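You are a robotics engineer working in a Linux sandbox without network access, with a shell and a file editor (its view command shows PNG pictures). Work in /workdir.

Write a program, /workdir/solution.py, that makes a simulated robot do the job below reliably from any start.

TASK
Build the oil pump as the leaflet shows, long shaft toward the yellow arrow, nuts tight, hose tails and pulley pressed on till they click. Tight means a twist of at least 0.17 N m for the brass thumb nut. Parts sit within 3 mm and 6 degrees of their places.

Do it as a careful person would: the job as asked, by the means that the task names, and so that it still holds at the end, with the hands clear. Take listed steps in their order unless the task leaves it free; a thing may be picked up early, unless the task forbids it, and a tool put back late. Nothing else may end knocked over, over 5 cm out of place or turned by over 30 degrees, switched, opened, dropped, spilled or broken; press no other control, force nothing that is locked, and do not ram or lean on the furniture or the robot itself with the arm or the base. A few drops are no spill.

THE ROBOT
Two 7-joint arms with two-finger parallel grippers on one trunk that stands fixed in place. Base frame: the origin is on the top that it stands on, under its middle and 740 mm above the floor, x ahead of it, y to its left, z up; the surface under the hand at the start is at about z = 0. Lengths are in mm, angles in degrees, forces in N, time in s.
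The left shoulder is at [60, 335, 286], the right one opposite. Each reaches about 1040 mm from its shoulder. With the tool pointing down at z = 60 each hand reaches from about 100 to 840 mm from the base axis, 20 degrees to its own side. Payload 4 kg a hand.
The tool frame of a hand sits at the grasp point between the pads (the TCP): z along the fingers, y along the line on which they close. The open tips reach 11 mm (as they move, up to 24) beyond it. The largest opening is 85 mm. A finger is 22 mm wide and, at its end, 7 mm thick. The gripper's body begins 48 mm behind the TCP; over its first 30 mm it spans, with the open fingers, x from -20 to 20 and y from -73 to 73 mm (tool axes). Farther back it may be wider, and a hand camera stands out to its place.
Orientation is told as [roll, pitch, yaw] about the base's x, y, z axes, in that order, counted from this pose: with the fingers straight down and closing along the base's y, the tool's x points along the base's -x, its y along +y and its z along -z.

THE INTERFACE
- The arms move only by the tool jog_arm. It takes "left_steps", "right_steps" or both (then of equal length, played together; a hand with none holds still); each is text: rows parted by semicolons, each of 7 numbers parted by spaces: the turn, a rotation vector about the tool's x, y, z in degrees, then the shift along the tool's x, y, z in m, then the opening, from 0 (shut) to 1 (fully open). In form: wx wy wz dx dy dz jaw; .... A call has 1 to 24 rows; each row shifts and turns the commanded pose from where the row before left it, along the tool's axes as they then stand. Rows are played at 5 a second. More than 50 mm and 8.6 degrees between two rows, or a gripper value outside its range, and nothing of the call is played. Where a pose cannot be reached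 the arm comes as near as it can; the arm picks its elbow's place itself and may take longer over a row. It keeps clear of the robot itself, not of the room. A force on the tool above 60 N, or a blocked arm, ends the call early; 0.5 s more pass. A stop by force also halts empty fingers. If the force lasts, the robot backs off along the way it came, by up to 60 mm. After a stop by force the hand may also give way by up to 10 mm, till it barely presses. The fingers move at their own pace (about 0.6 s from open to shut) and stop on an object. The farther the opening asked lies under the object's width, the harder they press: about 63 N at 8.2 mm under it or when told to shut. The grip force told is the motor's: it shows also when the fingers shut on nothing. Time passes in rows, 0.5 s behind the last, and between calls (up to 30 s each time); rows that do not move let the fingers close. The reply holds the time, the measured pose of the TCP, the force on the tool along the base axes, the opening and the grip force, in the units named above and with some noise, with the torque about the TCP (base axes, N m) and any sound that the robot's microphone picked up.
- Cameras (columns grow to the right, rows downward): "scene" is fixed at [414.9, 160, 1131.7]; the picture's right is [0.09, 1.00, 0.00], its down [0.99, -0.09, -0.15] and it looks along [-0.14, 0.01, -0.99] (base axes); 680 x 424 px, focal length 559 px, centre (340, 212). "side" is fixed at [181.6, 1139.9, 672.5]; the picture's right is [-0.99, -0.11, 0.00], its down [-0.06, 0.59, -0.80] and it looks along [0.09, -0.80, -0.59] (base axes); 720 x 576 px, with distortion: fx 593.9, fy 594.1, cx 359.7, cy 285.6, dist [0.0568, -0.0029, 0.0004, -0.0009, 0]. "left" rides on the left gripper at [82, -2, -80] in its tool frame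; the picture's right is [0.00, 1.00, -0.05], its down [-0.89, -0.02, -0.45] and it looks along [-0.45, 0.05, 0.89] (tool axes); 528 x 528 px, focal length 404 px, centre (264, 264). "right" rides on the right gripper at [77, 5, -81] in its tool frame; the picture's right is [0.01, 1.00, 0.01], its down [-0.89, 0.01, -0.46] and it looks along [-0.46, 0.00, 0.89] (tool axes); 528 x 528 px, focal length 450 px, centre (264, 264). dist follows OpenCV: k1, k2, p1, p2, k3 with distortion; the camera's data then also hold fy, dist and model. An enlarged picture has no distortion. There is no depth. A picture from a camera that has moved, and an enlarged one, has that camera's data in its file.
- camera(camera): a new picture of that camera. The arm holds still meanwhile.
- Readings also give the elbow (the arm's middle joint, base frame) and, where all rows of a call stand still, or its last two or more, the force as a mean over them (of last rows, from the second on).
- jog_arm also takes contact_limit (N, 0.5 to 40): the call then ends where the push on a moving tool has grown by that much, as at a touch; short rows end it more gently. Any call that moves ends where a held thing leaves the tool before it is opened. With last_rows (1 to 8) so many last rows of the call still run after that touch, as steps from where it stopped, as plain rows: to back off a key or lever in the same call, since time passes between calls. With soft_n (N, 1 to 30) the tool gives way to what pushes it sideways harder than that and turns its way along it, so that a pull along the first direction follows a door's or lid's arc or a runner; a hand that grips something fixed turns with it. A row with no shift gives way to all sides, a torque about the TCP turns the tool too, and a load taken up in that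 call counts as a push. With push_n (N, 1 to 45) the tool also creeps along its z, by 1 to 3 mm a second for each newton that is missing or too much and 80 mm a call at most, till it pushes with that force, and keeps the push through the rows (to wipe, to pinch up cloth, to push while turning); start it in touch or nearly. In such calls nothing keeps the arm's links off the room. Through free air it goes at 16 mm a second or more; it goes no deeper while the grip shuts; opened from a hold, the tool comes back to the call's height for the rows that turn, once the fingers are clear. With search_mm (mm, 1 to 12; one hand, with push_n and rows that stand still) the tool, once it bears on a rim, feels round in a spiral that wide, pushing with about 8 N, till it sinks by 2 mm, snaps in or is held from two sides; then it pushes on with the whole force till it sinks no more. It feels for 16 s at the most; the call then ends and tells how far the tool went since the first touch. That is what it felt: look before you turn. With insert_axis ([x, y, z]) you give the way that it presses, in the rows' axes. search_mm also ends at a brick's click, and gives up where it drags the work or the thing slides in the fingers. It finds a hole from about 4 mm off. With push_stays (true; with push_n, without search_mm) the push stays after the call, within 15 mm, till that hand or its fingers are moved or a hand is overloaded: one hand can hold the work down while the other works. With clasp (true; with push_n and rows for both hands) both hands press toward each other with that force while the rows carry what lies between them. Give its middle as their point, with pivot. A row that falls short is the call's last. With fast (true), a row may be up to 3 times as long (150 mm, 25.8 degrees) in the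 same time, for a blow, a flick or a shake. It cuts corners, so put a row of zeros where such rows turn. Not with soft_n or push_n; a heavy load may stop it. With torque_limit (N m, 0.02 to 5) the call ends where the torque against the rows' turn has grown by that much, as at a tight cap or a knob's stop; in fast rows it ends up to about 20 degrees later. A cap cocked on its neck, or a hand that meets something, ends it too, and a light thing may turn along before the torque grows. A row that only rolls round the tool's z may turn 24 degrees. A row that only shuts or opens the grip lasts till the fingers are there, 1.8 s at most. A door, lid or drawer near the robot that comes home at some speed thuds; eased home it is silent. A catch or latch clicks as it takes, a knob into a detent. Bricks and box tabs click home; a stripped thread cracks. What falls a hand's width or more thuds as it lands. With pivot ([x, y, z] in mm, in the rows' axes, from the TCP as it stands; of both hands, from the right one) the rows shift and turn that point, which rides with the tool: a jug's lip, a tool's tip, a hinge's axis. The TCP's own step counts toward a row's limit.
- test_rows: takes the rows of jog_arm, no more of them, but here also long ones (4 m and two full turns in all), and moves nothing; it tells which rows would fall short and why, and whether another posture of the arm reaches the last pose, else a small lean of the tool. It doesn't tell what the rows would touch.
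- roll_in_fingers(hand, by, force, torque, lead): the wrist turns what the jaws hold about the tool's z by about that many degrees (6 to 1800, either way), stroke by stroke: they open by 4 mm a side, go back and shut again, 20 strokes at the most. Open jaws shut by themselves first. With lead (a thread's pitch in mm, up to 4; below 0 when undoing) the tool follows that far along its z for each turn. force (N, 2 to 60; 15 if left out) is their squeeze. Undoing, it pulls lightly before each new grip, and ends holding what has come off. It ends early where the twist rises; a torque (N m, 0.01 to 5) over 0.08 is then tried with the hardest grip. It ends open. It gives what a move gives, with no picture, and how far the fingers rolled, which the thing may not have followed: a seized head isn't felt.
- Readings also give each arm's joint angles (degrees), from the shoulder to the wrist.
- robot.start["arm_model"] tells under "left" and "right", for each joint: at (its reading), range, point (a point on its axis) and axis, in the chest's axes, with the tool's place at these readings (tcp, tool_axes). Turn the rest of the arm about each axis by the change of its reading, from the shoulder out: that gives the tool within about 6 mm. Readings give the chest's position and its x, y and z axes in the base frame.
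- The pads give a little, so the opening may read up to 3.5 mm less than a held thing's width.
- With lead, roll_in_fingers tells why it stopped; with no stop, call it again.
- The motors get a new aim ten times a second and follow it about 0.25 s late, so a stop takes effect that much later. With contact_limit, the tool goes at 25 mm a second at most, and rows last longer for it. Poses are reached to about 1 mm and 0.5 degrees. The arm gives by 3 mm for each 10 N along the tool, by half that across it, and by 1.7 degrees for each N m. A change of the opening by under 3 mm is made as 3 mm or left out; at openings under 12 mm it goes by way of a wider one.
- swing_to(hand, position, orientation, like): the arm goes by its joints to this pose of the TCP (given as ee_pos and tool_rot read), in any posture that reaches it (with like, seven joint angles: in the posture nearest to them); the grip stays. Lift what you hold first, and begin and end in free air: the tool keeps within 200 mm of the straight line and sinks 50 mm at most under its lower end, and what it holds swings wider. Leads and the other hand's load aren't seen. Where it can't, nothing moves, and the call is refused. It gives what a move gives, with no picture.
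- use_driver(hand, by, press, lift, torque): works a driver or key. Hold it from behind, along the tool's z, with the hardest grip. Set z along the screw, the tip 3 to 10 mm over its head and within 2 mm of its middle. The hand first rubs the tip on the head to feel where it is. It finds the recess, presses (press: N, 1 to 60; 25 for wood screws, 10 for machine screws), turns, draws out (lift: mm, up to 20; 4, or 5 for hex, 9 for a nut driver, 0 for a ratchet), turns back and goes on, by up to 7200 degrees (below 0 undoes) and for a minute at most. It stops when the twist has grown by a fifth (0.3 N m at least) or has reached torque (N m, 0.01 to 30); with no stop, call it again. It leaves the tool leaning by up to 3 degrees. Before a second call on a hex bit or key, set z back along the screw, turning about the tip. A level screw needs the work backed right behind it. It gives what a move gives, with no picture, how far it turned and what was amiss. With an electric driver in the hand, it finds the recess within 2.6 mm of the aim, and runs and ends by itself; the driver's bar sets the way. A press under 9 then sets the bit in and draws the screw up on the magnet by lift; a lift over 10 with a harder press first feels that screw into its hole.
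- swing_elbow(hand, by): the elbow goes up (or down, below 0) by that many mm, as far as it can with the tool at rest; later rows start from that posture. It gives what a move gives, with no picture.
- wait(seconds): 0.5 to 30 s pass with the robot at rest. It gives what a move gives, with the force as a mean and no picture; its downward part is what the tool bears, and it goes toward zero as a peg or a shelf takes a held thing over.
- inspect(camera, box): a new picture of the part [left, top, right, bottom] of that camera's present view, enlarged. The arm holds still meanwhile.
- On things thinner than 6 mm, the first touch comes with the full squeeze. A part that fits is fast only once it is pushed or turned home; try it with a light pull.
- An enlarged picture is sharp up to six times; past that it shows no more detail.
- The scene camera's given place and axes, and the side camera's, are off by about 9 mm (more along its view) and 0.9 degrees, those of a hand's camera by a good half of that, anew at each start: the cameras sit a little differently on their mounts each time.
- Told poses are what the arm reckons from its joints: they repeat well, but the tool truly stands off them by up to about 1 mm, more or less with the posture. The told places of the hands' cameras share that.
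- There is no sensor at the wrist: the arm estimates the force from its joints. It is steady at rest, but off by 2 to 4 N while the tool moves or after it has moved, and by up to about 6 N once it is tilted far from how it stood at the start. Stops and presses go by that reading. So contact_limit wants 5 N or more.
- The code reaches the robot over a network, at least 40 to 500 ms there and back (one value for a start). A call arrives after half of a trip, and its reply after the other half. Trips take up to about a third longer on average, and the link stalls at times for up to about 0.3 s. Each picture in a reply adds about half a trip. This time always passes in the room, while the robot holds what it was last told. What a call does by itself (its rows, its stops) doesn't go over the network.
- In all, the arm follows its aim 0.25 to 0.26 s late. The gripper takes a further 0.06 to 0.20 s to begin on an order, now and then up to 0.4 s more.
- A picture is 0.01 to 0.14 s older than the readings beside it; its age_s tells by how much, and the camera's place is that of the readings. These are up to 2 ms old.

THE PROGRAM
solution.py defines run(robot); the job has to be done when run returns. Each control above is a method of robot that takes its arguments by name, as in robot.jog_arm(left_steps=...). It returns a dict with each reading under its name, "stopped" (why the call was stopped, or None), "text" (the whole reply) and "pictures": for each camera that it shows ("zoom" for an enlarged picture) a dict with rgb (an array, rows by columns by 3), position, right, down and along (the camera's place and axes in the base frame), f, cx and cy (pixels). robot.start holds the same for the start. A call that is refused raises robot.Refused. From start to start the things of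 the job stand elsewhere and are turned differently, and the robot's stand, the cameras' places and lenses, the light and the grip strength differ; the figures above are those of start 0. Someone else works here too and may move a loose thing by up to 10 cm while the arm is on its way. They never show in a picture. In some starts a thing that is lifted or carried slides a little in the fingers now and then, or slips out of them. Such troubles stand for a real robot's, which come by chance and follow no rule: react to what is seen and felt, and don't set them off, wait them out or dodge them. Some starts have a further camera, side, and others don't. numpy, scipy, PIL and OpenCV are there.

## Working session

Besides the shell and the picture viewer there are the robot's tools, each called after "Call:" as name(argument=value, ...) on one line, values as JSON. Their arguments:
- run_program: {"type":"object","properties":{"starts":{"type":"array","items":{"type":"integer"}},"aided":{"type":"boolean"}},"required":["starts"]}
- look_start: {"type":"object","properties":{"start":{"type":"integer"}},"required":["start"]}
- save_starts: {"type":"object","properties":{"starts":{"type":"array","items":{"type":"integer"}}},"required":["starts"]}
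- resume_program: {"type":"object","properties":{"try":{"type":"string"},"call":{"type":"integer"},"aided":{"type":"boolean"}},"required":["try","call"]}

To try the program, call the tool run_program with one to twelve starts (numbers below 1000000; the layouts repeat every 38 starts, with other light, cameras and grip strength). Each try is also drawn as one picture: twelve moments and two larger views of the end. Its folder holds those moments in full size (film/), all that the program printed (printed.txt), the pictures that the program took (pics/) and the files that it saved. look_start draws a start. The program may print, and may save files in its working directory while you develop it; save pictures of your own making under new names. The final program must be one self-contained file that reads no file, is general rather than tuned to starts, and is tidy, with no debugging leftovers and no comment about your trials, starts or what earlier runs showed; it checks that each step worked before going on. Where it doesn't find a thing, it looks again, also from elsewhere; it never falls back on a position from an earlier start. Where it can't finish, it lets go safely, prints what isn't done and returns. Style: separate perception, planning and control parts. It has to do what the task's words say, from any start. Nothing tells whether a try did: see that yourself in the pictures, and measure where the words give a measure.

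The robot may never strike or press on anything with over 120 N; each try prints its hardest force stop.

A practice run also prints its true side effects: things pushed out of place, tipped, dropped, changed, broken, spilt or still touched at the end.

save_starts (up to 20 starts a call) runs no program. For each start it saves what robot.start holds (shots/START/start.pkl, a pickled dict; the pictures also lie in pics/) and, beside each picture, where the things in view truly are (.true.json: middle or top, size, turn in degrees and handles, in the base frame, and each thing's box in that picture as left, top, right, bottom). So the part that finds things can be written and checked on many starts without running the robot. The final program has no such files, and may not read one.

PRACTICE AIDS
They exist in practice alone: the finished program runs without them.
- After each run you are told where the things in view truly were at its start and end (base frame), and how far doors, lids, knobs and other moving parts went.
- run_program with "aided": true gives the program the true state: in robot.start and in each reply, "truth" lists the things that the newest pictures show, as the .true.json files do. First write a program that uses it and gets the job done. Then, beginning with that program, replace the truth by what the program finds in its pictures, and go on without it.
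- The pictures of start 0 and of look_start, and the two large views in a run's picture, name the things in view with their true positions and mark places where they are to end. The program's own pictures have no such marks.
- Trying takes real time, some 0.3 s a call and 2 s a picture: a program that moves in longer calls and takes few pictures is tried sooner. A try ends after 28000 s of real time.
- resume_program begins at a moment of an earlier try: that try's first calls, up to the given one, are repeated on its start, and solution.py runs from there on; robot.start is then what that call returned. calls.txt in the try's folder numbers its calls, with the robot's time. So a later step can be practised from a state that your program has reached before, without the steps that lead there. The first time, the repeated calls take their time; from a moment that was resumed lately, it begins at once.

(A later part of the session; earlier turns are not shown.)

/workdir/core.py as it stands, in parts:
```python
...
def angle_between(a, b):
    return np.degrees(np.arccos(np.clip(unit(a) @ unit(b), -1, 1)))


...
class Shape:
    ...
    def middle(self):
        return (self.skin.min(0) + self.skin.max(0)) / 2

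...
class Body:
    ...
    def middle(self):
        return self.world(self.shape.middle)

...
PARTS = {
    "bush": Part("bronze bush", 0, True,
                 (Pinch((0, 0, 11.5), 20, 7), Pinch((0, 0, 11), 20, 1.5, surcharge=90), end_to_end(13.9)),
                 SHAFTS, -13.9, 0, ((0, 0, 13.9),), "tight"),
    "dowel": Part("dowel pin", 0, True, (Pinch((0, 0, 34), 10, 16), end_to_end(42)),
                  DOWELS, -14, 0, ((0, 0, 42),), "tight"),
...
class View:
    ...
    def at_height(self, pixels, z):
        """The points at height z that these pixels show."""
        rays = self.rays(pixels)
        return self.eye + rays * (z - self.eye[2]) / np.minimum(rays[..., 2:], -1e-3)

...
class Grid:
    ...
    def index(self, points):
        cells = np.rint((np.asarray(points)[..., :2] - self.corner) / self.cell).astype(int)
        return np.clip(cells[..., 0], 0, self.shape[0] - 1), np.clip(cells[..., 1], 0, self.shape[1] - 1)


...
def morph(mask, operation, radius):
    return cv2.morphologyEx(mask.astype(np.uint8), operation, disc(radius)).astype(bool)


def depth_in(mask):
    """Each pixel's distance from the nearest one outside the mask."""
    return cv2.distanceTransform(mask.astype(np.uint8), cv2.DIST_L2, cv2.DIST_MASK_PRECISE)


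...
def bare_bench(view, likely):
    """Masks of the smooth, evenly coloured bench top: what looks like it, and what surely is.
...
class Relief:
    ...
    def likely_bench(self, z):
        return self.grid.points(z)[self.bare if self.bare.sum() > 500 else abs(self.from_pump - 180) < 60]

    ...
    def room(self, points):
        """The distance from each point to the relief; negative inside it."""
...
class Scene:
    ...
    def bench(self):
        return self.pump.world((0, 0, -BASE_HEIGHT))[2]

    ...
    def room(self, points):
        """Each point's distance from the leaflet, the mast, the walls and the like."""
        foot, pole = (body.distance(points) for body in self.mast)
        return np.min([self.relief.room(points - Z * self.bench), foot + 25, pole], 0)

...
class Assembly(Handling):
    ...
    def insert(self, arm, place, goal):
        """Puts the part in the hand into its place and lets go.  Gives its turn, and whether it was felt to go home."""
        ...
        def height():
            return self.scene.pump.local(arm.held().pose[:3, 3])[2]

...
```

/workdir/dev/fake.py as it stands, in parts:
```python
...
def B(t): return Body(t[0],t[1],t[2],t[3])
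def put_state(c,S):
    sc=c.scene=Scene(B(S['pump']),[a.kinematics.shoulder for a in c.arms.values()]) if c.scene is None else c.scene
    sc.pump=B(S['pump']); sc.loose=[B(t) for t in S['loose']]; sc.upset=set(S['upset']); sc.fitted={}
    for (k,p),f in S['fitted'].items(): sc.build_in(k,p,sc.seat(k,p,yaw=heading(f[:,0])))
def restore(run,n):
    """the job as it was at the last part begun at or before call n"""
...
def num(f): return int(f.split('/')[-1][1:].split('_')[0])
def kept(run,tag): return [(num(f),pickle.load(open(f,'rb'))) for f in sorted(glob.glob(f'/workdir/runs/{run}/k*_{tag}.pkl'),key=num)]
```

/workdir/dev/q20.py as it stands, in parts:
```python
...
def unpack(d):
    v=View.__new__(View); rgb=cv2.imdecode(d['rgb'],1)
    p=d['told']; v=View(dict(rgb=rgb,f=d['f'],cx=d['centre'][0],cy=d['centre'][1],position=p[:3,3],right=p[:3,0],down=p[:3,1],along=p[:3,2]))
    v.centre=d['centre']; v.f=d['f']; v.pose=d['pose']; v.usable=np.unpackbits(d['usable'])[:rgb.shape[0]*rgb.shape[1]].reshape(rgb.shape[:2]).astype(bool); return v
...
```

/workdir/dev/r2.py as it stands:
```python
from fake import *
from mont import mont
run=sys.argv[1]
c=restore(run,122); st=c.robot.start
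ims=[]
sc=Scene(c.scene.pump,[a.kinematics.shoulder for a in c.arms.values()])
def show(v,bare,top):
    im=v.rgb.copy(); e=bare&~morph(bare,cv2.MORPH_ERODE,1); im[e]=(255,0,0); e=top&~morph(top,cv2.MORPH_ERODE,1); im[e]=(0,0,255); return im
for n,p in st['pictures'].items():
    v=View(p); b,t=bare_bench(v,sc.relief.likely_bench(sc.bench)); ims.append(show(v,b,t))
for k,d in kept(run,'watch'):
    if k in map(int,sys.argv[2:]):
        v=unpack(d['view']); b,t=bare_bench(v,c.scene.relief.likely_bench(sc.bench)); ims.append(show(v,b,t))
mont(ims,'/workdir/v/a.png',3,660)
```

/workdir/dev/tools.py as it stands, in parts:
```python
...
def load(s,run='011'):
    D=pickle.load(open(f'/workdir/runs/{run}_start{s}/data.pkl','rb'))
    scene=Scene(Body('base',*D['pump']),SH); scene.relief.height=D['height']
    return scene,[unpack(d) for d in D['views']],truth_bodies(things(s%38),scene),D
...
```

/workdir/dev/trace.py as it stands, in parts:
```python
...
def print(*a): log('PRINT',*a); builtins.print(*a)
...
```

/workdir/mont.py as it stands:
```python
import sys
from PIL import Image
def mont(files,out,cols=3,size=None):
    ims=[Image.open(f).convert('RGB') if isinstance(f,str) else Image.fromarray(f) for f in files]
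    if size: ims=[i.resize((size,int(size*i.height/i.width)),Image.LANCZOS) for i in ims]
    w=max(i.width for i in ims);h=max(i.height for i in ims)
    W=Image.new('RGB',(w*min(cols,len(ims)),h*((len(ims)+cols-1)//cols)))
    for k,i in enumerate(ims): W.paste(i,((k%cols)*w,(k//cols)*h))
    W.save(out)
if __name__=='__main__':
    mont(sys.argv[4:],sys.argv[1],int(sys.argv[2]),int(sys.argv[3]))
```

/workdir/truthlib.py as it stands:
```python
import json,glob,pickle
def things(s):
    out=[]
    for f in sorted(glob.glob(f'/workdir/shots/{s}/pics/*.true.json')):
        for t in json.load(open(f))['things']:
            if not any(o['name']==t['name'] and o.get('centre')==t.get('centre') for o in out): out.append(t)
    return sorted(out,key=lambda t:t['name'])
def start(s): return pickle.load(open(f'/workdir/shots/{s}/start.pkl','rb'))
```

View /workdir/v/a.png

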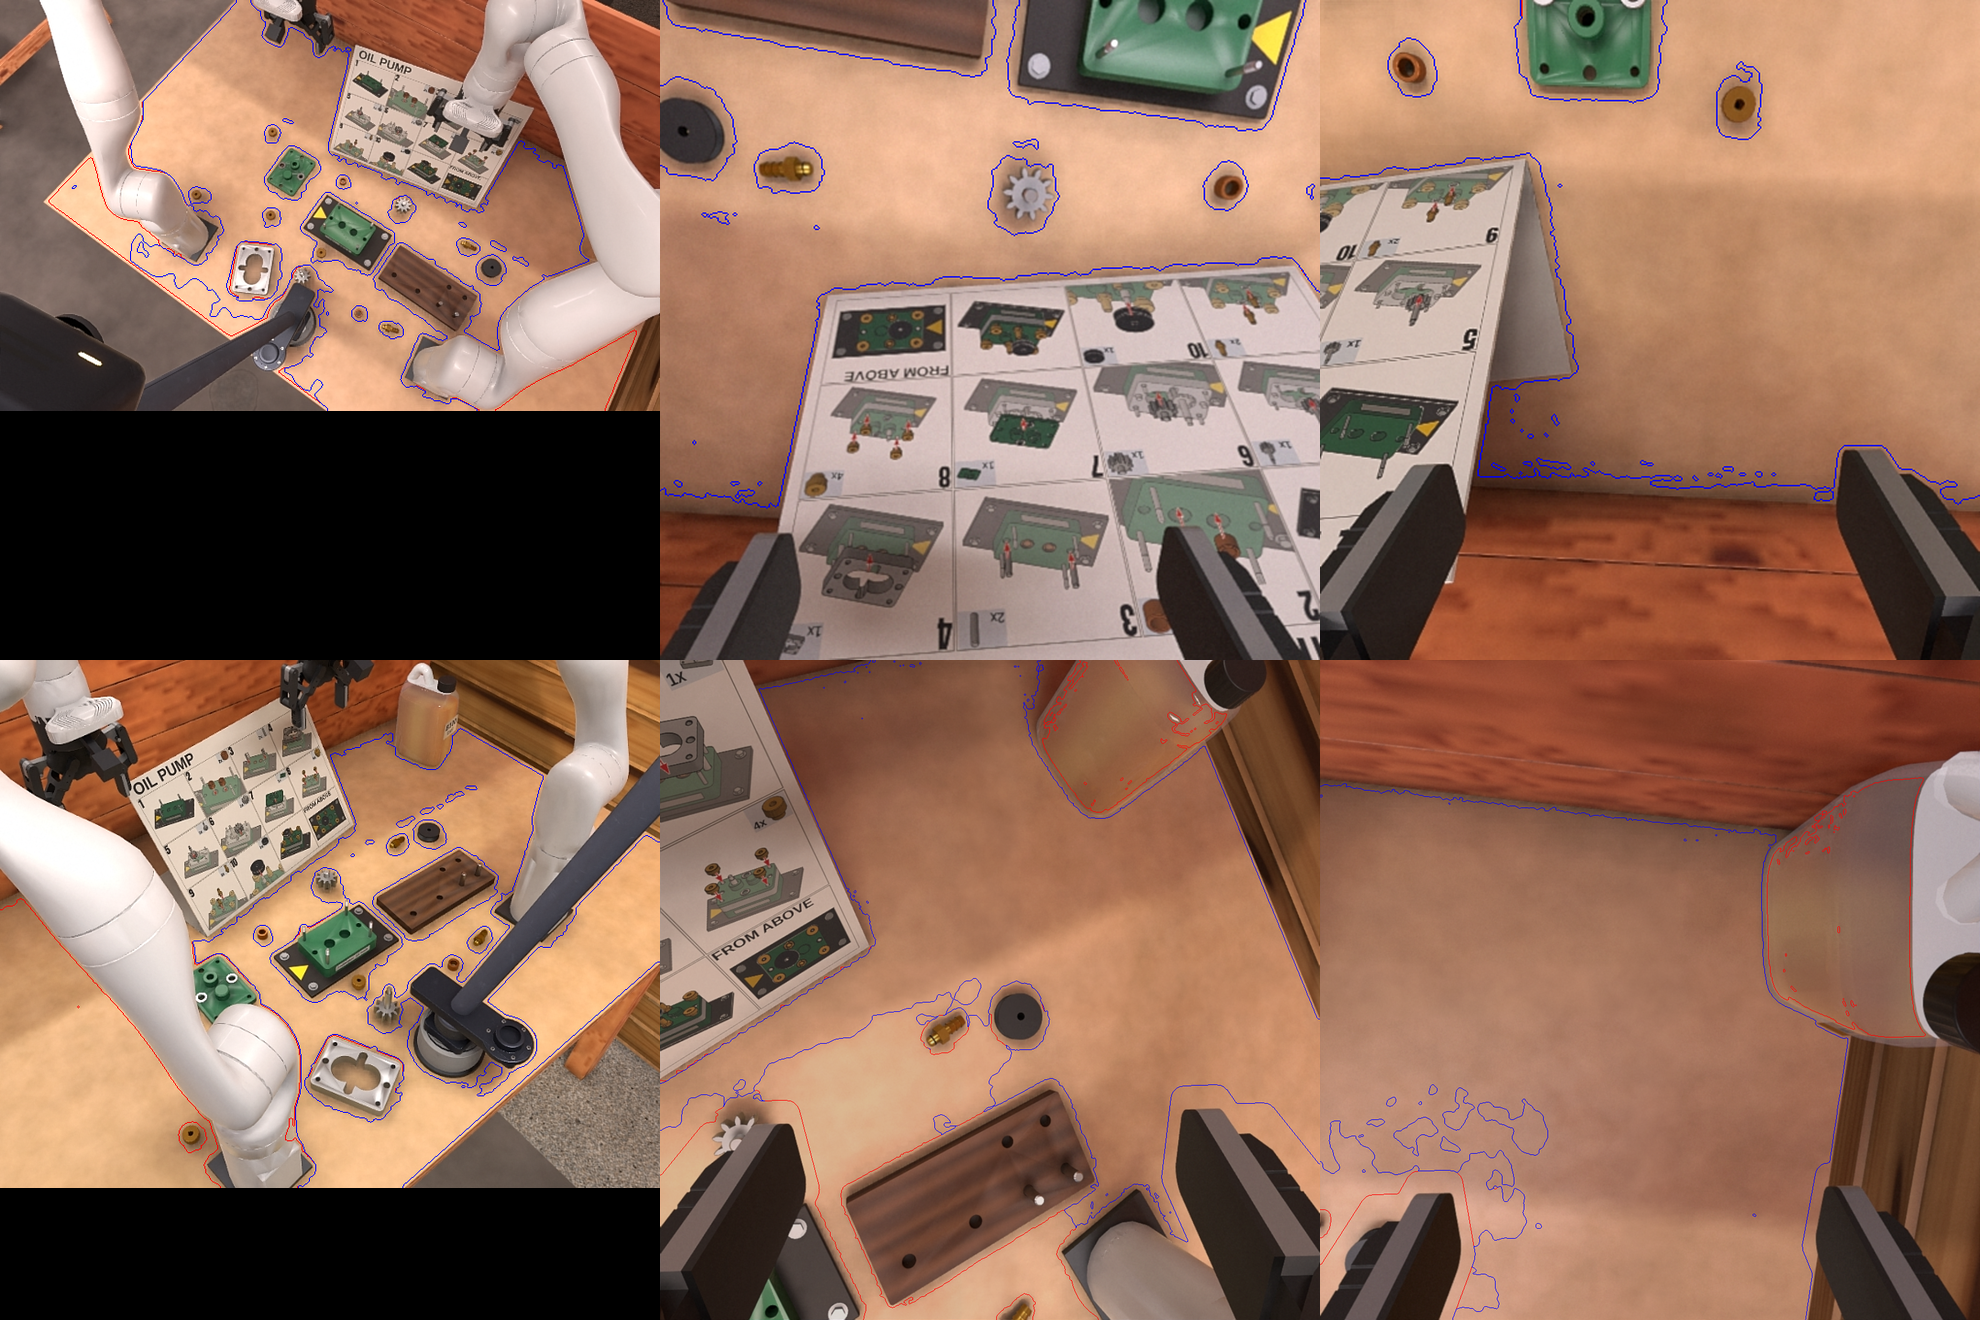

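```bash
cd /workdir; cd dev; export OMP_NUM_THREADS=1; cat > r3.py <<'E'
from fake import *
from mont import mont
import core,os
from multiprocessing import Pool
# alike-only regions in the watch views of all runs: crops
def one(run):
    try: c=restore(run,9999)
    except Exception as e: return []
    out=[]
    for k,d in kept(run,'watch'):
        v=unpack(d['view']); put_state(c,d); sc=c.scene; sc.relief.height=d['height'].astype(float)
        likely=sc.relief.likely_bench(sc.bench)
        b,t=bare_bench(v,likely)
        lab,n=ndimage.label(b)
        for i in range(1,n+1):
            m=lab==i
            if t[m].any(): continue
            px=np.argwhere(m)[::7,::-1].astype(float); P=np.array([v.at_height(p,sc.bench) for p in px[::max(1,len(px)//300)]])
            idx=sc.relief.grid.index(P); high=(sc.relief.height[idx]>0).mean(); inb=sc.relief.bench[idx].mean()
            if high>0.1:
                im=v.rgb.copy(); im[m&~morph(m,cv2.MORPH_ERODE,4)]=(255,0,0); im=cv2.resize(im,(280,280),interpolation=cv2.INTER_AREA)
                cv2.putText(im,f'{run[9:]}:{k} h{high:.1f} in{inb:.1f}',(2,14),0,.5,(255,255,0),1)
                out.append(im)
    return out
runs=sorted(os.path.basename(r) for p in sys.argv[1:] for r in glob.glob(f'/workdir/runs/{p}_*'))
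with Pool(2) as p: R=sum(p.map(one,runs),[])
print(len(runs),len(R)); pickle.dump(R,open('/tmp/r3.pkl','wb'))
mont(R[:56],'/workdir/v/a.png',7,280)
E
time python3 r3.py 025 027 029
```

```text
34 5
real	0m41.967s
user	1m8.942s
sys	0m2.047s
```

View /workdir/v/a.png

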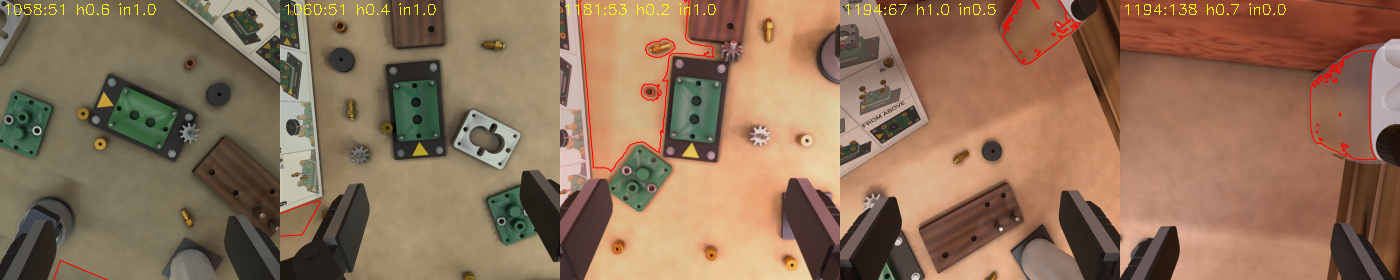

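```bash
cd /workdir/dev; export OMP_NUM_THREADS=1; cat > r4.py <<'E'
from fake import *
from mont import mont
import core,os
from multiprocessing import Pool
# final relief of all runs
ims=[]
for run in sorted(os.path.basename(r) for p in sys.argv[1:] for r in glob.glob(f'/workdir/runs/{p}_*')):
    try: c=restore(run,9999)
    except Exception as e: continue
    H=c.scene.relief.height
    im=cv2.applyColorMap((H/2).astype(np.uint8),cv2.COLORMAP_JET)[...,::-1].copy(); im[H==0]=200
    b=c.scene.relief.bench; im[b&~morph(b,cv2.MORPH_ERODE,1)]=0
    g=c.scene.relief.grid; s=int(run.split('start')[1])
    for p in [c.scene.pump.middle,(60,335),(60,-335),(0,0)]: i,j=g.index(np.array(p)); im[i-1:i+2,j-1:j+2]=255
    for t in things(s%38): i,j=g.index(np.array(t['centre'])); im[i-1:i+1,j-1:j+1]=(255,0,255)
    im=np.ascontiguousarray(im[::-1,::-1]); im=cv2.resize(im,None,fx=1.5,fy=1.5,interpolation=cv2.INTER_NEAREST); cv2.putText(im,f'{s} L{s%38}',(2,14),0,.5,(255,255,255),1); ims.append(im)
h,w=ims[0].shape[:2]; ims+= [0*ims[0]]*(-len(ims)%6)
cv2.imwrite('/workdir/v/a.png',np.vstack([np.hstack(ims[k:k+6]) for k in range(0,len(ims),6)])[...,::-1])
E
python3 r4.py 024 025 027 029; python3 - <<'E'
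import sys; sys.path.insert(0,'/workdir')
from truthlib import *
import collections
n=collections.Counter(t['name'] for s in range(38) for t in things(s)); print(n)
E
```

```text
Counter({'brass thumb nut': 152, 'bronze bush': 76, 'dowel pin': 76, 'hose tail': 76, 'belt pulley': 38, 'gear case': 38, 'long shaft gear': 38, 'pump cover': 38, 'short shaft gear': 38, 'oil pump leaflet': 30, 'jerrycan cap': 5, 'parts block': 2, 'small jerrycan': 1})
```

View /workdir/v/a.png

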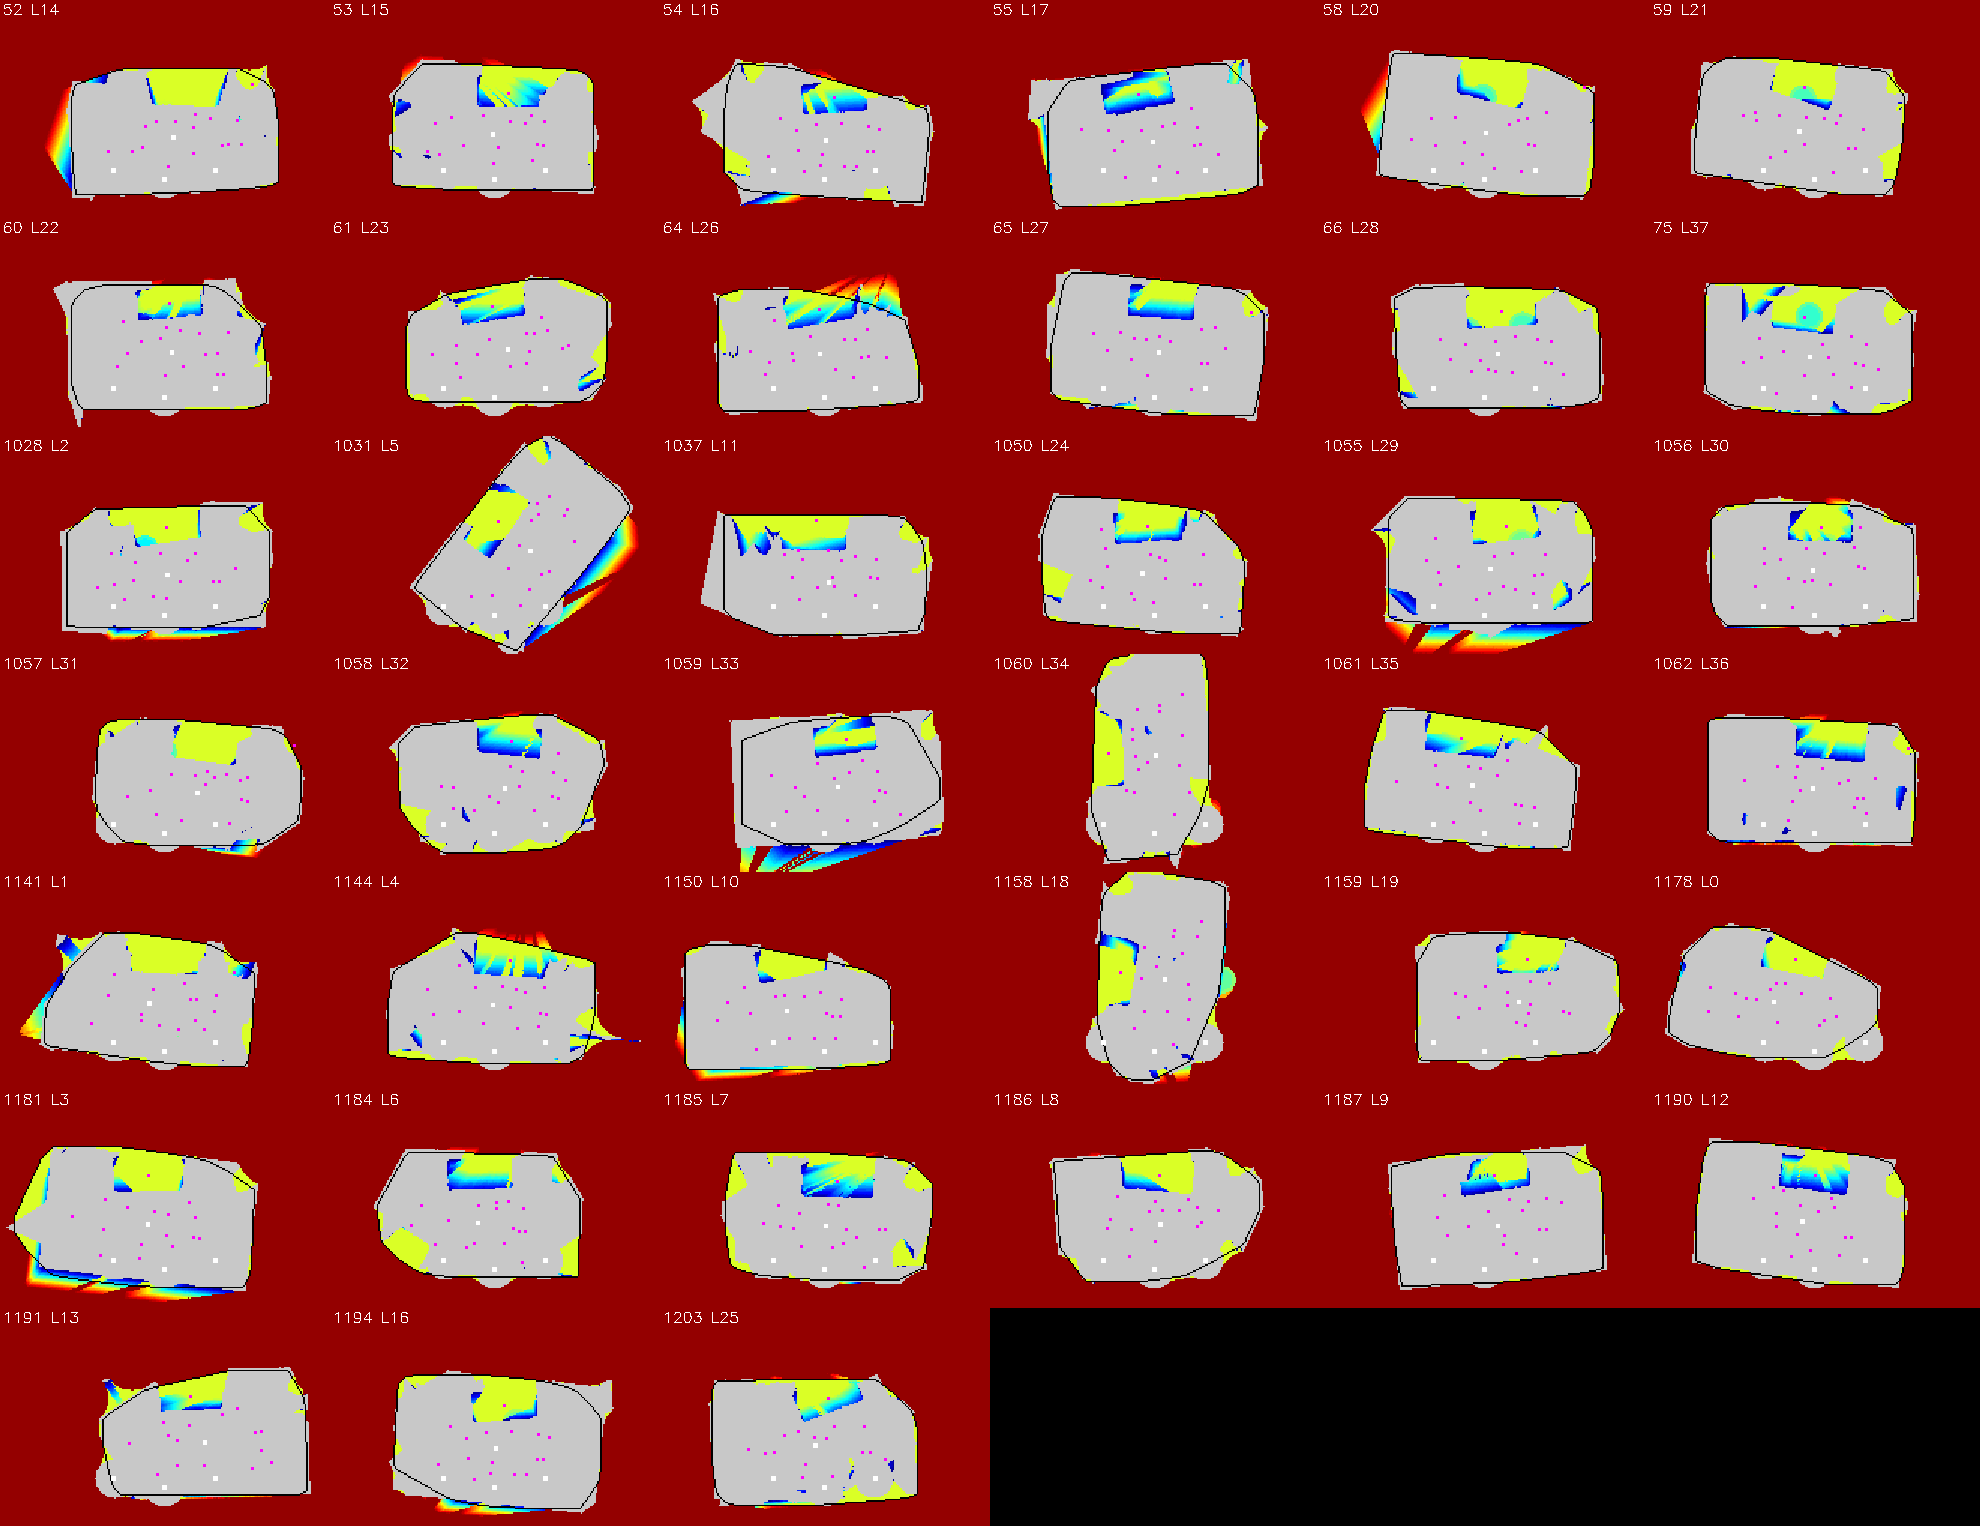

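```bash
cd /workdir/dev; export OMP_NUM_THREADS=1; cat > r5.py <<'E'
from fake import *
import os
# scores of finds at the first part, against the layout's truth
rows=[]
for run in sorted(os.path.basename(r) for p in sys.argv[1:] for r in glob.glob(f'/workdir/runs/{p}_*')):
    fs=sorted(glob.glob(f'/workdir/runs/{run}/s[0-9]*.pkl'),key=num)
    if not fs: continue
    S=pickle.load(open(fs[0],'rb')); s=int(run.split('start')[1]); T=things(s%38)
    L=[B(t) for t in S['loose']]
    for b in L:
        if b.kind=='block': continue
        d,t=min(((np.linalg.norm(b.middle[:2]-t['centre'][:2]),t) for t in T),key=lambda x:x[0])
        ok=d<15 and t['name']==PARTS[b.kind].name
        rows.append((b.score,b.kind,ok))
        n=sum(o.kind==b.kind for o in L)
        if not ok or b.score<.5 or n>len(PARTS[b.kind].places): print(run,b.kind,b.middle.round(),'score %.2f'%b.score,'tilt %.0f'%angle_between(b.axis,Z),'OK' if ok else 'FALSE %s %.0f'%(t['name'],d),'n',n)
for k in PARTS: print(k,np.percentile([r[0] for r in rows if r[1]==k and r[2]],[0,5,25,50]).round(2))
E
python3 r5.py 024 025 027 029
```

```text
024_start52 hose tail [ 348. -198.    0.] score 0.47 tilt 96 OK n 2
024_start52 dowel [ 238. -416.   16.] score 0.44 tilt 0 OK n 2
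024_start53 hose tail [104.   9.   6.] score 0.35 tilt 96 OK n 2
024_start53 dowel [ 235. -322.   21.] score 0.48 tilt 0 OK n 2
024_start54 hose tail [  94. -211.    0.] score 0.49 tilt 96 OK n 2
024_start54 hose tail [ 362. -292.    0.] score 0.49 tilt 96 OK n 2
024_start54 dowel [ 192. -284.   17.] score 0.48 tilt 0 OK n 2
024_start55 dowel [ 232. -259.   20.] score 0.34 tilt 0 OK n 2
024_start55 hose tail [ 359. -270.    2.] score 0.46 tilt 96 OK n 2
024_start55 hose tail [ 170. -415.    2.] score 0.49 tilt 96 OK n 2
024_start58 hose tail [ 367. -158.    7.] score 0.38 tilt 96 OK n 2
024_start58 dowel [ 230. -335.   24.] score 0.40 tilt 0 OK n 2
024_start58 dowel [ 237. -292.   24.] score 0.37 tilt 0 OK n 2
024_start59 hose tail [238.  62.   5.] score 0.42 tilt 96 OK n 2
024_start59 hose tail [ 378. -138.    5.] score 0.47 tilt 96 OK n 2
024_start60 long gear [ 427. -230.   42.] score 0.49 tilt 0 OK n 1
024_start60 dowel [ 156. -392.   25.] score 0.40 tilt 0 OK n 2
024_start61 hose tail [ 229. -207.    7.] score 0.42 tilt 96 OK n 2
024_start61 dowel [ 351. -489.   24.] score 0.45 tilt 0 OK n 2
024_start64 hose tail [ 390. -126.   -2.] score 0.44 tilt 96 OK n 2
024_start64 dowel [ 276. -287.   15.] score 0.41 tilt 0 OK n 2
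024_start66 hose tail [ 409. -202.    3.] score 0.44 tilt 96 OK n 2
024_start66 hose tail [384. -72.   3.] score 0.41 tilt 96 OK n 2
024_start66 dowel [ 238. -398.   20.] score 0.50 tilt 0 OK n 2
024_start66 dowel [ 235. -441.   20.] score 0.47 tilt 0 OK n 2
024_start75 hose tail [271. -93.   6.] score 0.42 tilt 96 OK n 2
024_start75 hose tail [ 159. -122.    8.] score 0.40 tilt 96 OK n 2
024_start75 nut [404. 368.   8.] score 0.49 tilt 0 OK n 4
024_start75 long gear [ 192. -414.   39.] score 0.46 tilt 0 OK n 1
025_start1028 long gear [ 373. -153.   33.] score 0.46 tilt 0 OK n 1
025_start1028 short gear [128.  79.  13.] score 0.48 tilt 0 OK n 1
025_start1028 hose tail [131.  -2.  -1.] score 0.42 tilt 96 OK n 2
025_start1028 hose tail [ 317. -471.   -1.] score 0.36 tilt 96 OK n 2
025_start1028 dowel [ 231. -322.   16.] score 0.43 tilt 0 OK n 2
025_start1031 hose tail [ 753. -282.    6.] score 0.46 tilt 96 OK n 2
025_start1031 hose tail [ 799. -355.    6.] score 0.48 tilt 96 OK n 2
025_start1037 pulley [ 314. -179.   -1.] score 0.78 tilt 0 FALSE hose tail 83 n 1
025_start1037 short gear [94. 51. 13.] score 0.83 tilt 0 FALSE short shaft gear 100 n 1
025_start1037 long gear [342. -11.  32.] score 0.69 tilt 0 FALSE bronze bush 87 n 1
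025_start1037 hose tail [154. -35.   2.] score 0.59 tilt 73 FALSE brass thumb nut 49 n 2
025_start1037 nut [ 97. -56.   1.] score 0.68 tilt 0 FALSE brass thumb nut 100 n 4
025_start1037 hose tail [ 266. -111.    5.] score 0.45 tilt 96 FALSE bronze bush 63 n 2
025_start1037 bush [  32. -202.   -2.] score 0.67 tilt 0 FALSE belt pulley 105 n 2
025_start1037 dowel [ 160. -301.   16.] score 0.54 tilt 0 FALSE belt pulley 101 n 2
025_start1037 cover [  5. 177.   4.] score 0.69 tilt 0 FALSE pump cover 101 n 1
025_start1037 case [314. 274.   1.] score 0.96 tilt 0 FALSE brass thumb nut 76 n 1
025_start1037 nut [278. 152.   1.] score 0.60 tilt 0 FALSE brass thumb nut 68 n 4
025_start1037 nut [163. 221.   1.] score 0.64 tilt 0 FALSE pump cover 74 n 4
025_start1037 bush [339. 184.  -2.] score 0.53 tilt 0 FALSE brass thumb nut 53 n 2
025_start1037 nut [ 276. -337.    1.] score 0.72 tilt 0 FALSE dowel pin 23 n 4
025_start1037 dowel [ 154. -341.   16.] score 0.50 tilt 0 FALSE dowel pin 101 n 2
025_start1050 hose tail [ 404. -320.    1.] score 0.49 tilt 96 OK n 2
025_start1055 hose tail [ 414. -181.    7.] score 0.31 tilt 96 OK n 2
025_start1055 hose tail [ 185. -200.    7.] score 0.47 tilt 96 OK n 2
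025_start1055 dowel [ 281. -374.   24.] score 0.44 tilt 0 OK n 2
025_start1055 dowel [ 275. -332.   24.] score 0.32 tilt 0 OK n 2
025_start1056 long gear [ -71. -115.    8.] score 0.39 tilt 108 FALSE short shaft gear 280 n 2
025_start1056 long gear [239.  20.  33.] score 0.73 tilt 0 OK n 2
025_start1056 hose tail [446.  64.  -0.] score 0.39 tilt 96 OK n 2
025_start1057 hose tail [ 420. -280.    4.] score 0.46 tilt 96 OK n 2
025_start1057 hose tail [ 378. -558.    5.] score 0.42 tilt 96 OK n 2
025_start1057 dowel [ 230. -514.   20.] score 0.33 tilt 0 OK n 2
025_start1058 hose tail [ 160. -262.    6.] score 0.38 tilt 96 OK n 2
025_start1058 hose tail [ 417. -391.    6.] score 0.35 tilt 96 OK n 2
025_start1058 dowel [ 252. -375.   23.] score 0.36 tilt 0 OK n 2
025_start1058 dowel [ 244. -418.   23.] score 0.37 tilt 0 OK n 2
025_start1059 hose tail [ 411. -155.    4.] score 0.32 tilt 96 OK n 2
025_start1059 hose tail [ 488. -255.    4.] score 0.36 tilt 96 OK n 2
025_start1059 dowel [ 285. -362.   21.] score 0.35 tilt 0 OK n 2
025_start1060 hose tail [524. 134.  -0.] score 0.40 tilt 96 OK n 2
025_start1060 short gear [ 929. -184.   15.] score 0.60 tilt 0 OK n 2
025_start1060 dowel [863. -27.  18.] score 0.41 tilt 0 OK n 2
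025_start1060 short gear [-161. -131.   12.] score 0.37 tilt 41 FALSE brass thumb nut 290 n 2
025_start1060 nut [282. 138.   2.] score 0.50 tilt 0 OK n 4
025_start1061 hose tail [437.  25.   3.] score 0.46 tilt 96 OK n 2
025_start1061 dowel [ 205. -195.   20.] score 0.40 tilt 0 OK n 2
025_start1061 dowel [ 195. -238.   20.] score 0.42 tilt 0 OK n 2
025_start1062 hose tail [445. -48.   5.] score 0.44 tilt 96 OK n 2
027_start1141 hose tail [182.  35.   4.] score 0.48 tilt 96 OK n 2
027_start1144 short gear [ 172. -294.   22.] score 0.46 tilt 0 OK n 1
027_start1144 hose tail [ 163. -147.    8.] score 0.44 tilt 96 OK n 2
027_start1144 dowel [ 260. -296.   25.] score 0.40 tilt 0 OK n 2
027_start1144 dowel [ 255. -339.   25.] score 0.44 tilt 0 OK n 2
027_start1150 dowel [236. -52.  17.] score 0.49 tilt 0 OK n 2
027_start1158 hose tail [698.  70.  -0.] score 0.47 tilt 96 OK n 2
027_start1159 hose tail [ 181. -274.    1.] score 0.42 tilt 96 OK n 2
027_start1159 dowel [ 259. -562.   17.] score 0.47 tilt 0 OK n 2
027_start1159 dowel [ 269. -520.   17.] score 0.46 tilt 0 OK n 2
027_start1159 hose tail [291.  44.   1.] score 0.48 tilt 96 OK n 2
029_start1178 hose tail [ 362. -103.    8.] score 0.48 tilt 96 OK n 2
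029_start1178 dowel [183. -31.  25.] score 0.48 tilt 0 OK n 2
029_start1178 dowel [209. -65.  25.] score 0.35 tilt 0 OK n 2
029_start1178 hose tail [420. 294.   8.] score 0.38 tilt 96 OK n 2
029_start1181 hose tail [372. -16.   0.] score 0.40 tilt 96 OK n 2
029_start1184 hose tail [451. -11.  -1.] score 0.35 tilt 96 OK n 2
029_start1184 dowel [ 258. -198.   15.] score 0.45 tilt 0 OK n 2
029_start1184 dowel [ 259. -156.   15.] score 0.44 tilt 0 OK n 2
029_start1186 hose tail [405. -48.  -1.] score 0.42 tilt 96 OK n 2
029_start1186 hose tail [ 422. -282.   -1.] score 0.38 tilt 96 OK n 2
029_start1186 dowel [ 319. -309.   15.] score 0.36 tilt 0 OK n 2
029_start1187 short gear [ 235. -131.   14.] score 0.74 tilt 0 FALSE long shaft gear 1 n 2
029_start1187 short gear [ 473. -161.   14.] score 0.76 tilt 0 OK n 2
029_start1187 hose tail [ 113. -206.    0.] score 0.44 tilt 96 OK n 2
029_start1187 hose tail [ 447. -512.    2.] score 0.46 tilt 95 OK n 2
029_start1190 case [476.  63.   1.] score 0.89 tilt 0 FALSE gear case 60 n 1
029_start1190 hose tail [237. 126.  -1.] score 0.42 tilt 96 OK n 2
029_start1191 dowel [ 370. -597.   25.] score 0.42 tilt 0 OK n 2
029_start1191 dowel [ 385. -641.   25.] score 0.49 tilt 0 OK n 2
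029_start1194 bush [  91. -128.   -1.] score 0.75 tilt 0 OK n 3
029_start1194 hose tail [ 363. -295.    0.] score 0.46 tilt 96 OK n 2
029_start1194 bush [ 629. -603.    2.] score 0.56 tilt 90 FALSE belt pulley 377 n 3
029_start1194 bush [373.  63.  -1.] score 0.75 tilt 0 OK n 3
029_start1203 hose tail [ 79. -50.   5.] score 0.49 tilt 96 OK n 2
029_start1203 dowel [ 237. -297.   22.] score 0.39 tilt 0 OK n 2
029_start1203 dowel [ 238. -254.   22.] score 0.37 tilt 0 OK n 2
bush [0.56 0.58 0.65 0.7 ]
dowel [0.32 0.35 0.42 0.53]
case [0.75 0.75 0.82 0.87]
long gear [0.46 0.49 0.59 0.65]
short gear [0.46 0.54 0.66 0.69]
cover [0.54 0.57 0.61 0.67]
nut [0.49 0.53 0.62 0.67]
hose tail [0.31 0.35 0.42 0.47]
pulley [0.61 0.65 0.74 0.76]
```

```bash
cd /workdir; grep -h "chosen" runs/02[4579]_*/log.txt | awk '{print $6}' | sort -n | awk '{a[NR]=$1} END{print NR, a[int(NR*.5)],a[int(NR*.9)],a[int(NR*.97)],a[int(NR*.99)],a[NR]}'; grep "chosen" runs/02[4579]_*/log.txt | awk '$6>220' | cut -c1-150; cat dev/q6.py; sed -n 60,114p src/40_kin.py
```

```text
747 32.129 126.067 190.299 334.889 540.675
runs/024_start52/log.txt:1763 #588 chosen right cost 251.881 direct False open 31.246 width 17.246 tilt 24.194 [ 401.92 -471.24    0.71]
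runs/024_start54/log.txt:1584 #501 chosen right cost 334.889 direct False open 37.476 width 23.476 tilt 45.0 [207.25 183.69   2.26]
runs/024_start54/log.txt:1694 #520 chosen left cost 233.866 direct False open 37.476 width 23.476 tilt 0.0 [520.   280.     4.21]
runs/024_start59/log.txt:1712 #577 chosen right cost 245.07 direct False open 26.472 width 18.472 tilt 13.185 [238.12  62.     6.53]
runs/024_start65/log.txt:1971 #659 chosen right cost 249.934 direct False open 32.114 width 18.114 tilt 39.892 [  65.   -236.59   -0.8 ]
runs/024_start75/log.txt:1872 #579 chosen right cost 323.602 direct False open 37.382 width 23.382 tilt 45.0 [388.7  131.85   8.44]
runs/025_start1055/log.txt:247 #97 chosen right cost 290.651 direct True open 33.537 width 19.537 tilt 45.0 [ 154.33 -322.27    5.31]
runs/029_start1181/log.txt:2333 #622 chosen right cost 381.901 direct False open 38.459 width 24.459 tilt 30.0 [ 61.64 181.36   2.64]
runs/029_start1181/log.txt:2764 #676 chosen left cost 341.807 direct False open 38.459 width 24.459 tilt 60.0 [587.06 589.13   2.59]
runs/029_start1194/log.txt:525 #122 chosen right cost 362.007 direct False open 32.773 width 18.773 tilt 30.058 [ 628.68 -602.62    2.07]
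runs/029_start1194/log.txt:656 #124 chosen right cost 400.697 direct False open 32.773 width 18.773 tilt 30.058 [ 628.68 -602.62    1.87]
runs/029_start1194/log.txt:794 #125 chosen right cost 440.695 direct False open 32.773 width 18.773 tilt 30.058 [ 628.68 -602.62    1.87]
runs/029_start1194/log.txt:927 #126 chosen right cost 480.692 direct False open 32.773 width 18.773 tilt 30.058 [ 628.68 -602.62    1.87]
runs/029_start1194/log.txt:1050 #127 chosen right cost 520.685 direct False open 32.773 width 18.773 tilt 30.058 [ 628.68 -602.62    1.87]
runs/029_start1194/log.txt:1198 #128 chosen right cost 540.675 direct False open 32.773 width 18.773 tilt 31.53 [ 628.68 -602.62    1.87]
runs/029_start1194/log.txt:2682 #656 chosen left cost 230.702 direct False open 31.365 width 17.365 tilt 25.757 [  94.3  -208.51    2.25]
from fake import *
from servo import calls,P
np.set_printoptions(precision=0,floatmode='maxprec')
# crowding actually met during a run
lim=float(sys.argv[1])
for run in sys.argv[2:]:
  c=restore(run,9999); out=[]; sc=c.scene
  for n,name,k,r in calls(run):
    if name in('jog_arm','swing_to'):
        h=k.get('hand') or ('left' if 'left_steps' in k else 'right'); a=c.arms[h]; q=np.array(r[h+'_joint angles'])
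        x=sc.crowding(a.kinematics,q)
        if x>lim and not(out and abs(out[-1][1]-x)<8 and n-out[-1][0]<14):
            C,R=a.kinematics.spheres(q); lack=R+15-sc.room(C); lack[:COLUMN]=-99; lack[COLUMN:UPPER_ARM]/=4; i=lack.argmax()
            out.append((n,round(x))); print(run,n,name[:3],h[0],round(x),'sph',i,C[i],'relief' if sc.relief.room(C[i]-Z*sc.bench)<=sc.room(C[i][None])[0]+1e-6 else 'mast',np.array(r[h+'_ee_pos']),np.array(r[h+'_tool_rot']))
        joints = wrap(self.signs * np.array([swing, np.degrees(lean), 0, np.degrees(bend), roll, pitch, spin]))
        return flipped(joints) if abs(roll) > 125 else joints

    def margin(self, joints):
        """Degrees to spare at the tightest joint; the rolls need room for the elbow's drift."""
        below = joints - self.limits[:, 0] - (10, 5, 10, 16, 20, 6, 22)
        above = self.limits[:, 1] - joints - (10, 5, 10, 4, 20, 6, 22)
        return min(below.min(), above.min())

    def overbend(self, joints):
        """By how many degrees the wrist is too bent."""
        return abs(joints[5]) + 4 - self.limits[5, 1]

    def within_reach(self, tool):
        """The tool pose, shifted level until the elbow is neither too bent nor too straight."""
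        wrist = apply(tool, (0, 0, -self.hand)) - self.shoulder
        bends = np.radians(self.limits[3, ::-1] + (-4, 14))
        spans = self.upper ** 2 + self.fore ** 2 + 2 * self.upper * self.fore * np.cos(bends) - wrist[2] ** 2
        outward = wrist * (1, 1, 0)
        return shifted(tool, unit(outward) * np.sqrt(max(0.0, np.clip(outward @ outward, *spans))) - outward)

    def trespass(self, tool):
        """How near the hand and the forearm come to the axis of the other arm's column."""
        wrist = apply(tool, (0, 0, -self.hand))
        points = np.vstack([np.linspace(self.shoulder, wrist, 9), apply(tool, [(40, 0, -100), (0, 0, -45)])])
        return np.linalg.norm((points - self.shoulder * (1, -1, 1))[:, :2], axis=1).min()

    def follow(self, joints, tools):
        """The postures that the least joint motion gives along a path of tool poses."""
        postures = []
        for goal in tools:
            for _ in range(2):
                tool, points, axes = self.forward(joints)
                jacobian = np.vstack([np.cross(axes, tool[:3, 3] - points).T / 1000, axes.T])
                error = np.r_[(goal[:3, 3] - tool[:3, 3]) / 1000,
                              np.radians(turn_vector(goal[:3, :3] @ tool[:3, :3].T))]
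                step = jacobian.T @ np.linalg.solve(jacobian @ jacobian.T + 1e-5 * np.eye(6), error)
                joints = joints + np.degrees(step)
            postures.append(joints)
        return postures

    def keeps_elbow_up(self, joints, tools):
        postures = np.array(self.follow(joints, tools))
        inside = (postures > self.limits[:, 0] + 3) & (postures < self.limits[:, 1] - 3)
        return inside.all() and abs(postures[:, 2]).max() < 40 and abs(postures[-1, 2]) < 25

    def spheres(self, joints):
        """Centres and radii of spheres that cover the arm from its foot to the fingertips."""
        tool, points, _ = self.forward(joints)
        corners = [self.shoulder * (1, 1, 0), self.shoulder, points[3], points[5], apply(tool, (0, 0, -150))]
        links = [np.linspace(a, b, n, endpoint=False) for a, b, n in zip(corners, corners[1:], (6, 8, 6, 3))]
        hand = apply(tool, [(20, 0, -150), (70, 0, -100), (0, 0, -90), (0, 0, -45), (0, 0, 0)])
        return np.vstack(links + [hand]), np.r_[np.full(23, 52.0), 65, 32, 72, 72, 50]
```

```bash
cd /workdir/dev; export OMP_NUM_THREADS=1; cat > r6.py <<'E'
from fake import *
import os
n=0
for run in sorted(os.path.basename(r) for p in sys.argv[1:] for r in glob.glob(f'/workdir/runs/{p}_*')):
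    fs=sorted(glob.glob(f'/workdir/runs/{run}/s[0-9]*.pkl'),key=num)
    if not fs: continue
    c=restore(run,num(fs[0])); sc=c.scene; R=sc.relief; o=[]
    for b in sc.loose:
        if b.kind=='block': continue
        inland=depth_in(R.bench)[R.grid.index(b.middle)]*10; rr=R.room(b.middle-Z*sc.bench); room=sc.room(b.middle[None])[0]
        if min(inland,room)<80: o.append((b.kind[:4],int(inland),int(rr),int(room)))
    print(run,o)
E
python3 r6.py 024 025 027 029
```

```text
024_start52 [('nut', 200, 206, 70), ('hose', 290, 30, 30), ('bush', 310, 50, 50), ('nut', 270, 270, 78)]
024_start53 [('nut', 300, 270, 73), ('hose', 180, 186, 74), ('nut', 240, 64, 64), ('nut', 240, 30, 30), ('bush', 340, 60, 60), ('hose', 329, 60, 60)]
024_start54 [('case', 172, 50, 50), ('long', 220, 162, 46), ('nut', 300, 201, 77), ('hose', 228, 31, 31), ('bush', 220, 67, 67), ('nut', 310, 111, 77), ('bush', 319, 70, 70), ('shor', 262, 70, 70)]
024_start55 [('bush', 250, 210, 68), ('long', 208, 164, 58), ('case', 200, 167, 76)]
024_start58 [('shor', 170, 167, 59), ('hose', 247, 224, 73), ('nut', 180, 140, 71), ('bush', 170, 150, 74)]
024_start59 [('hose', 308, 262, 75), ('long', 374, 78, 78), ('nut', 145, 130, 73)]
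024_start60 [('nut', 280, 50, 50), ('nut', 240, 245, 69)]
024_start61 []
024_start64 [('long', 301, 70, 70), ('cove', 210, 76, 76), ('case', 210, 70, 70)]
024_start65 [('nut', 240, 161, 79)]
024_start66 [('shor', 260, 245, 63), ('nut', 260, 250, 75), ('nut', 270, 269, 75), ('hose', 330, 70, 70), ('bush', 330, 218, 78)]
024_start75 [('case', 270, 241, 72), ('nut', 200, 155, 76), ('hose', 280, 190, 72), ('bush', 390, 70, 70), ('nut', 130, 104, 79)]
025_start1028 [('nut', 320, 269, 72), ('cove', 288, 70, 70), ('shor', 220, 230, 66), ('bush', 310, 60, 60)]
025_start1031 [('pull', 342, 67, 67), ('shor', 358, 78, 78), ('hose', 312, 50, 50), ('cove', 197, 181, 69), ('case', 184, 130, 72), ('nut', 286, 223, 71)]
025_start1037 [('shor', 230, 183, 66), ('hose', 290, 250, 77), ('nut', 240, 194, 78), ('cove', 150, 89, 76)]
025_start1050 [('long', 245, 210, 71), ('shor', 200, 188, 61), ('nut', 200, 160, 77)]
025_start1055 [('shor', 260, 269, 78), ('long', 210, 258, 58), ('nut', 160, 170, 71)]
025_start1056 [('case', 140, 130, 78), ('long', 10, 44, 44), ('hose', 310, 50, 50), ('nut', 300, 280, 78), ('shor', 290, 278, 72), ('nut', 139, 50, 50), ('hose', 275, 36, 36)]
025_start1057 [('hose', 327, 60, 60), ('nut', 180, 180, 74), ('pull', 332, 60, 60), ('nut', 218, 199, 74)]
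025_start1058 [('cove', 300, 58, 58), ('nut', 390, 188, 76), ('nut', 347, 223, 72), ('nut', 290, 71, 71), ('bush', 331, 72, 72)]
025_start1059 [('pull', 162, 150, 75), ('hose', 300, 63, 63), ('nut', 291, 41, 41), ('nut', 240, 247, 73)]
025_start1060 [('cove', 117, 22, 22), ('pull', 260, 70, 70), ('bush', 260, 70, 70), ('shor', 0, 31, 31), ('nut', 235, 42, 42), ('nut', 158, 174, 77)]
025_start1061 [('long', 240, 228, 60), ('nut', 140, 120, 75), ('hose', 315, 70, 70), ('bush', 321, 70, 70), ('bush', 280, 254, 78), ('hose', 180, 150, 77)]
025_start1062 [('case', 160, 50, 50), ('hose', 320, 60, 60), ('nut', 320, 70, 70)]
027_start1141 [('pull', 240, 50, 50), ('hose', 257, 152, 75), ('case', 240, 44, 44), ('nut', 270, 250, 77), ('hose', 284, 61, 61)]
027_start1144 [('nut', 270, 243, 70), ('bush', 305, 70, 70), ('hose', 250, 230, 72), ('hose', 252, 50, 50), ('cove', 192, 70, 70)]
027_start1150 [('shor', 210, 126, 66), ('dowe', 354, 150, 78)]
027_start1158 [('shor', 390, 72, 72), ('bush', 290, 50, 50), ('long', 284, 56, 56), ('cove', 228, 155, 77), ('nut', 165, 44, 44), ('hose', 302, 40, 40)]
027_start1159 [('nut', 311, 60, 60), ('pull', 308, 76, 76)]
029_start1178 [('shor', 272, 76, 76), ('dowe', 219, 176, 60), ('dowe', 228, 176, 74)]
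029_start1181 [('nut', 200, 148, 77), ('case', 348, 60, 60), ('hose', 290, 114, 79), ('dowe', 340, 57, 57)]
029_start1184 [('nut', 210, 190, 79), ('hose', 110, 50, 50), ('nut', 215, 44, 44), ('nut', 210, 41, 41), ('shor', 240, 226, 68)]
029_start1185 [('cove', 230, 206, 74), ('hose', 331, 40, 40), ('bush', 230, 237, 79), ('bush', 347, 60, 60), ('long', 260, 260, 79), ('nut', 100, 110, 76)]
029_start1186 [('long', 272, 286, 69), ('nut', 180, 170, 78), ('bush', 315, 70, 70), ('nut', 320, 40, 40), ('cove', 270, 78, 78)]
029_start1187 [('shor', 320, 67, 67), ('nut', 260, 243, 77), ('hose', 192, 177, 79)]
029_start1190 [('case', 332, 60, 60), ('bush', 311, 30, 30), ('nut', 311, 36, 36), ('nut', 290, 51, 51), ('long', 160, 131, 64)]
029_start1191 [('cove', 240, 70, 70), ('case', 210, 215, 70), ('bush', 150, 180, 71), ('bush', 276, 41, 41)]
029_start1194 [('case', 174, 158, 77), ('long', 230, 209, 46), ('nut', 310, 260, 77), ('hose', 240, 220, 79), ('bush', 0, 20, 20), ('shor', 360, 70, 70), ('nut', 303, 245, 77), ('bush', 382, 70, 70)]
029_start1203 [('case', 200, 90, 72), ('nut', 350, 78, 78), ('hose', 200, 113, 65), ('bush', 290, 180, 75), ('pull', 230, 42, 42)]
```

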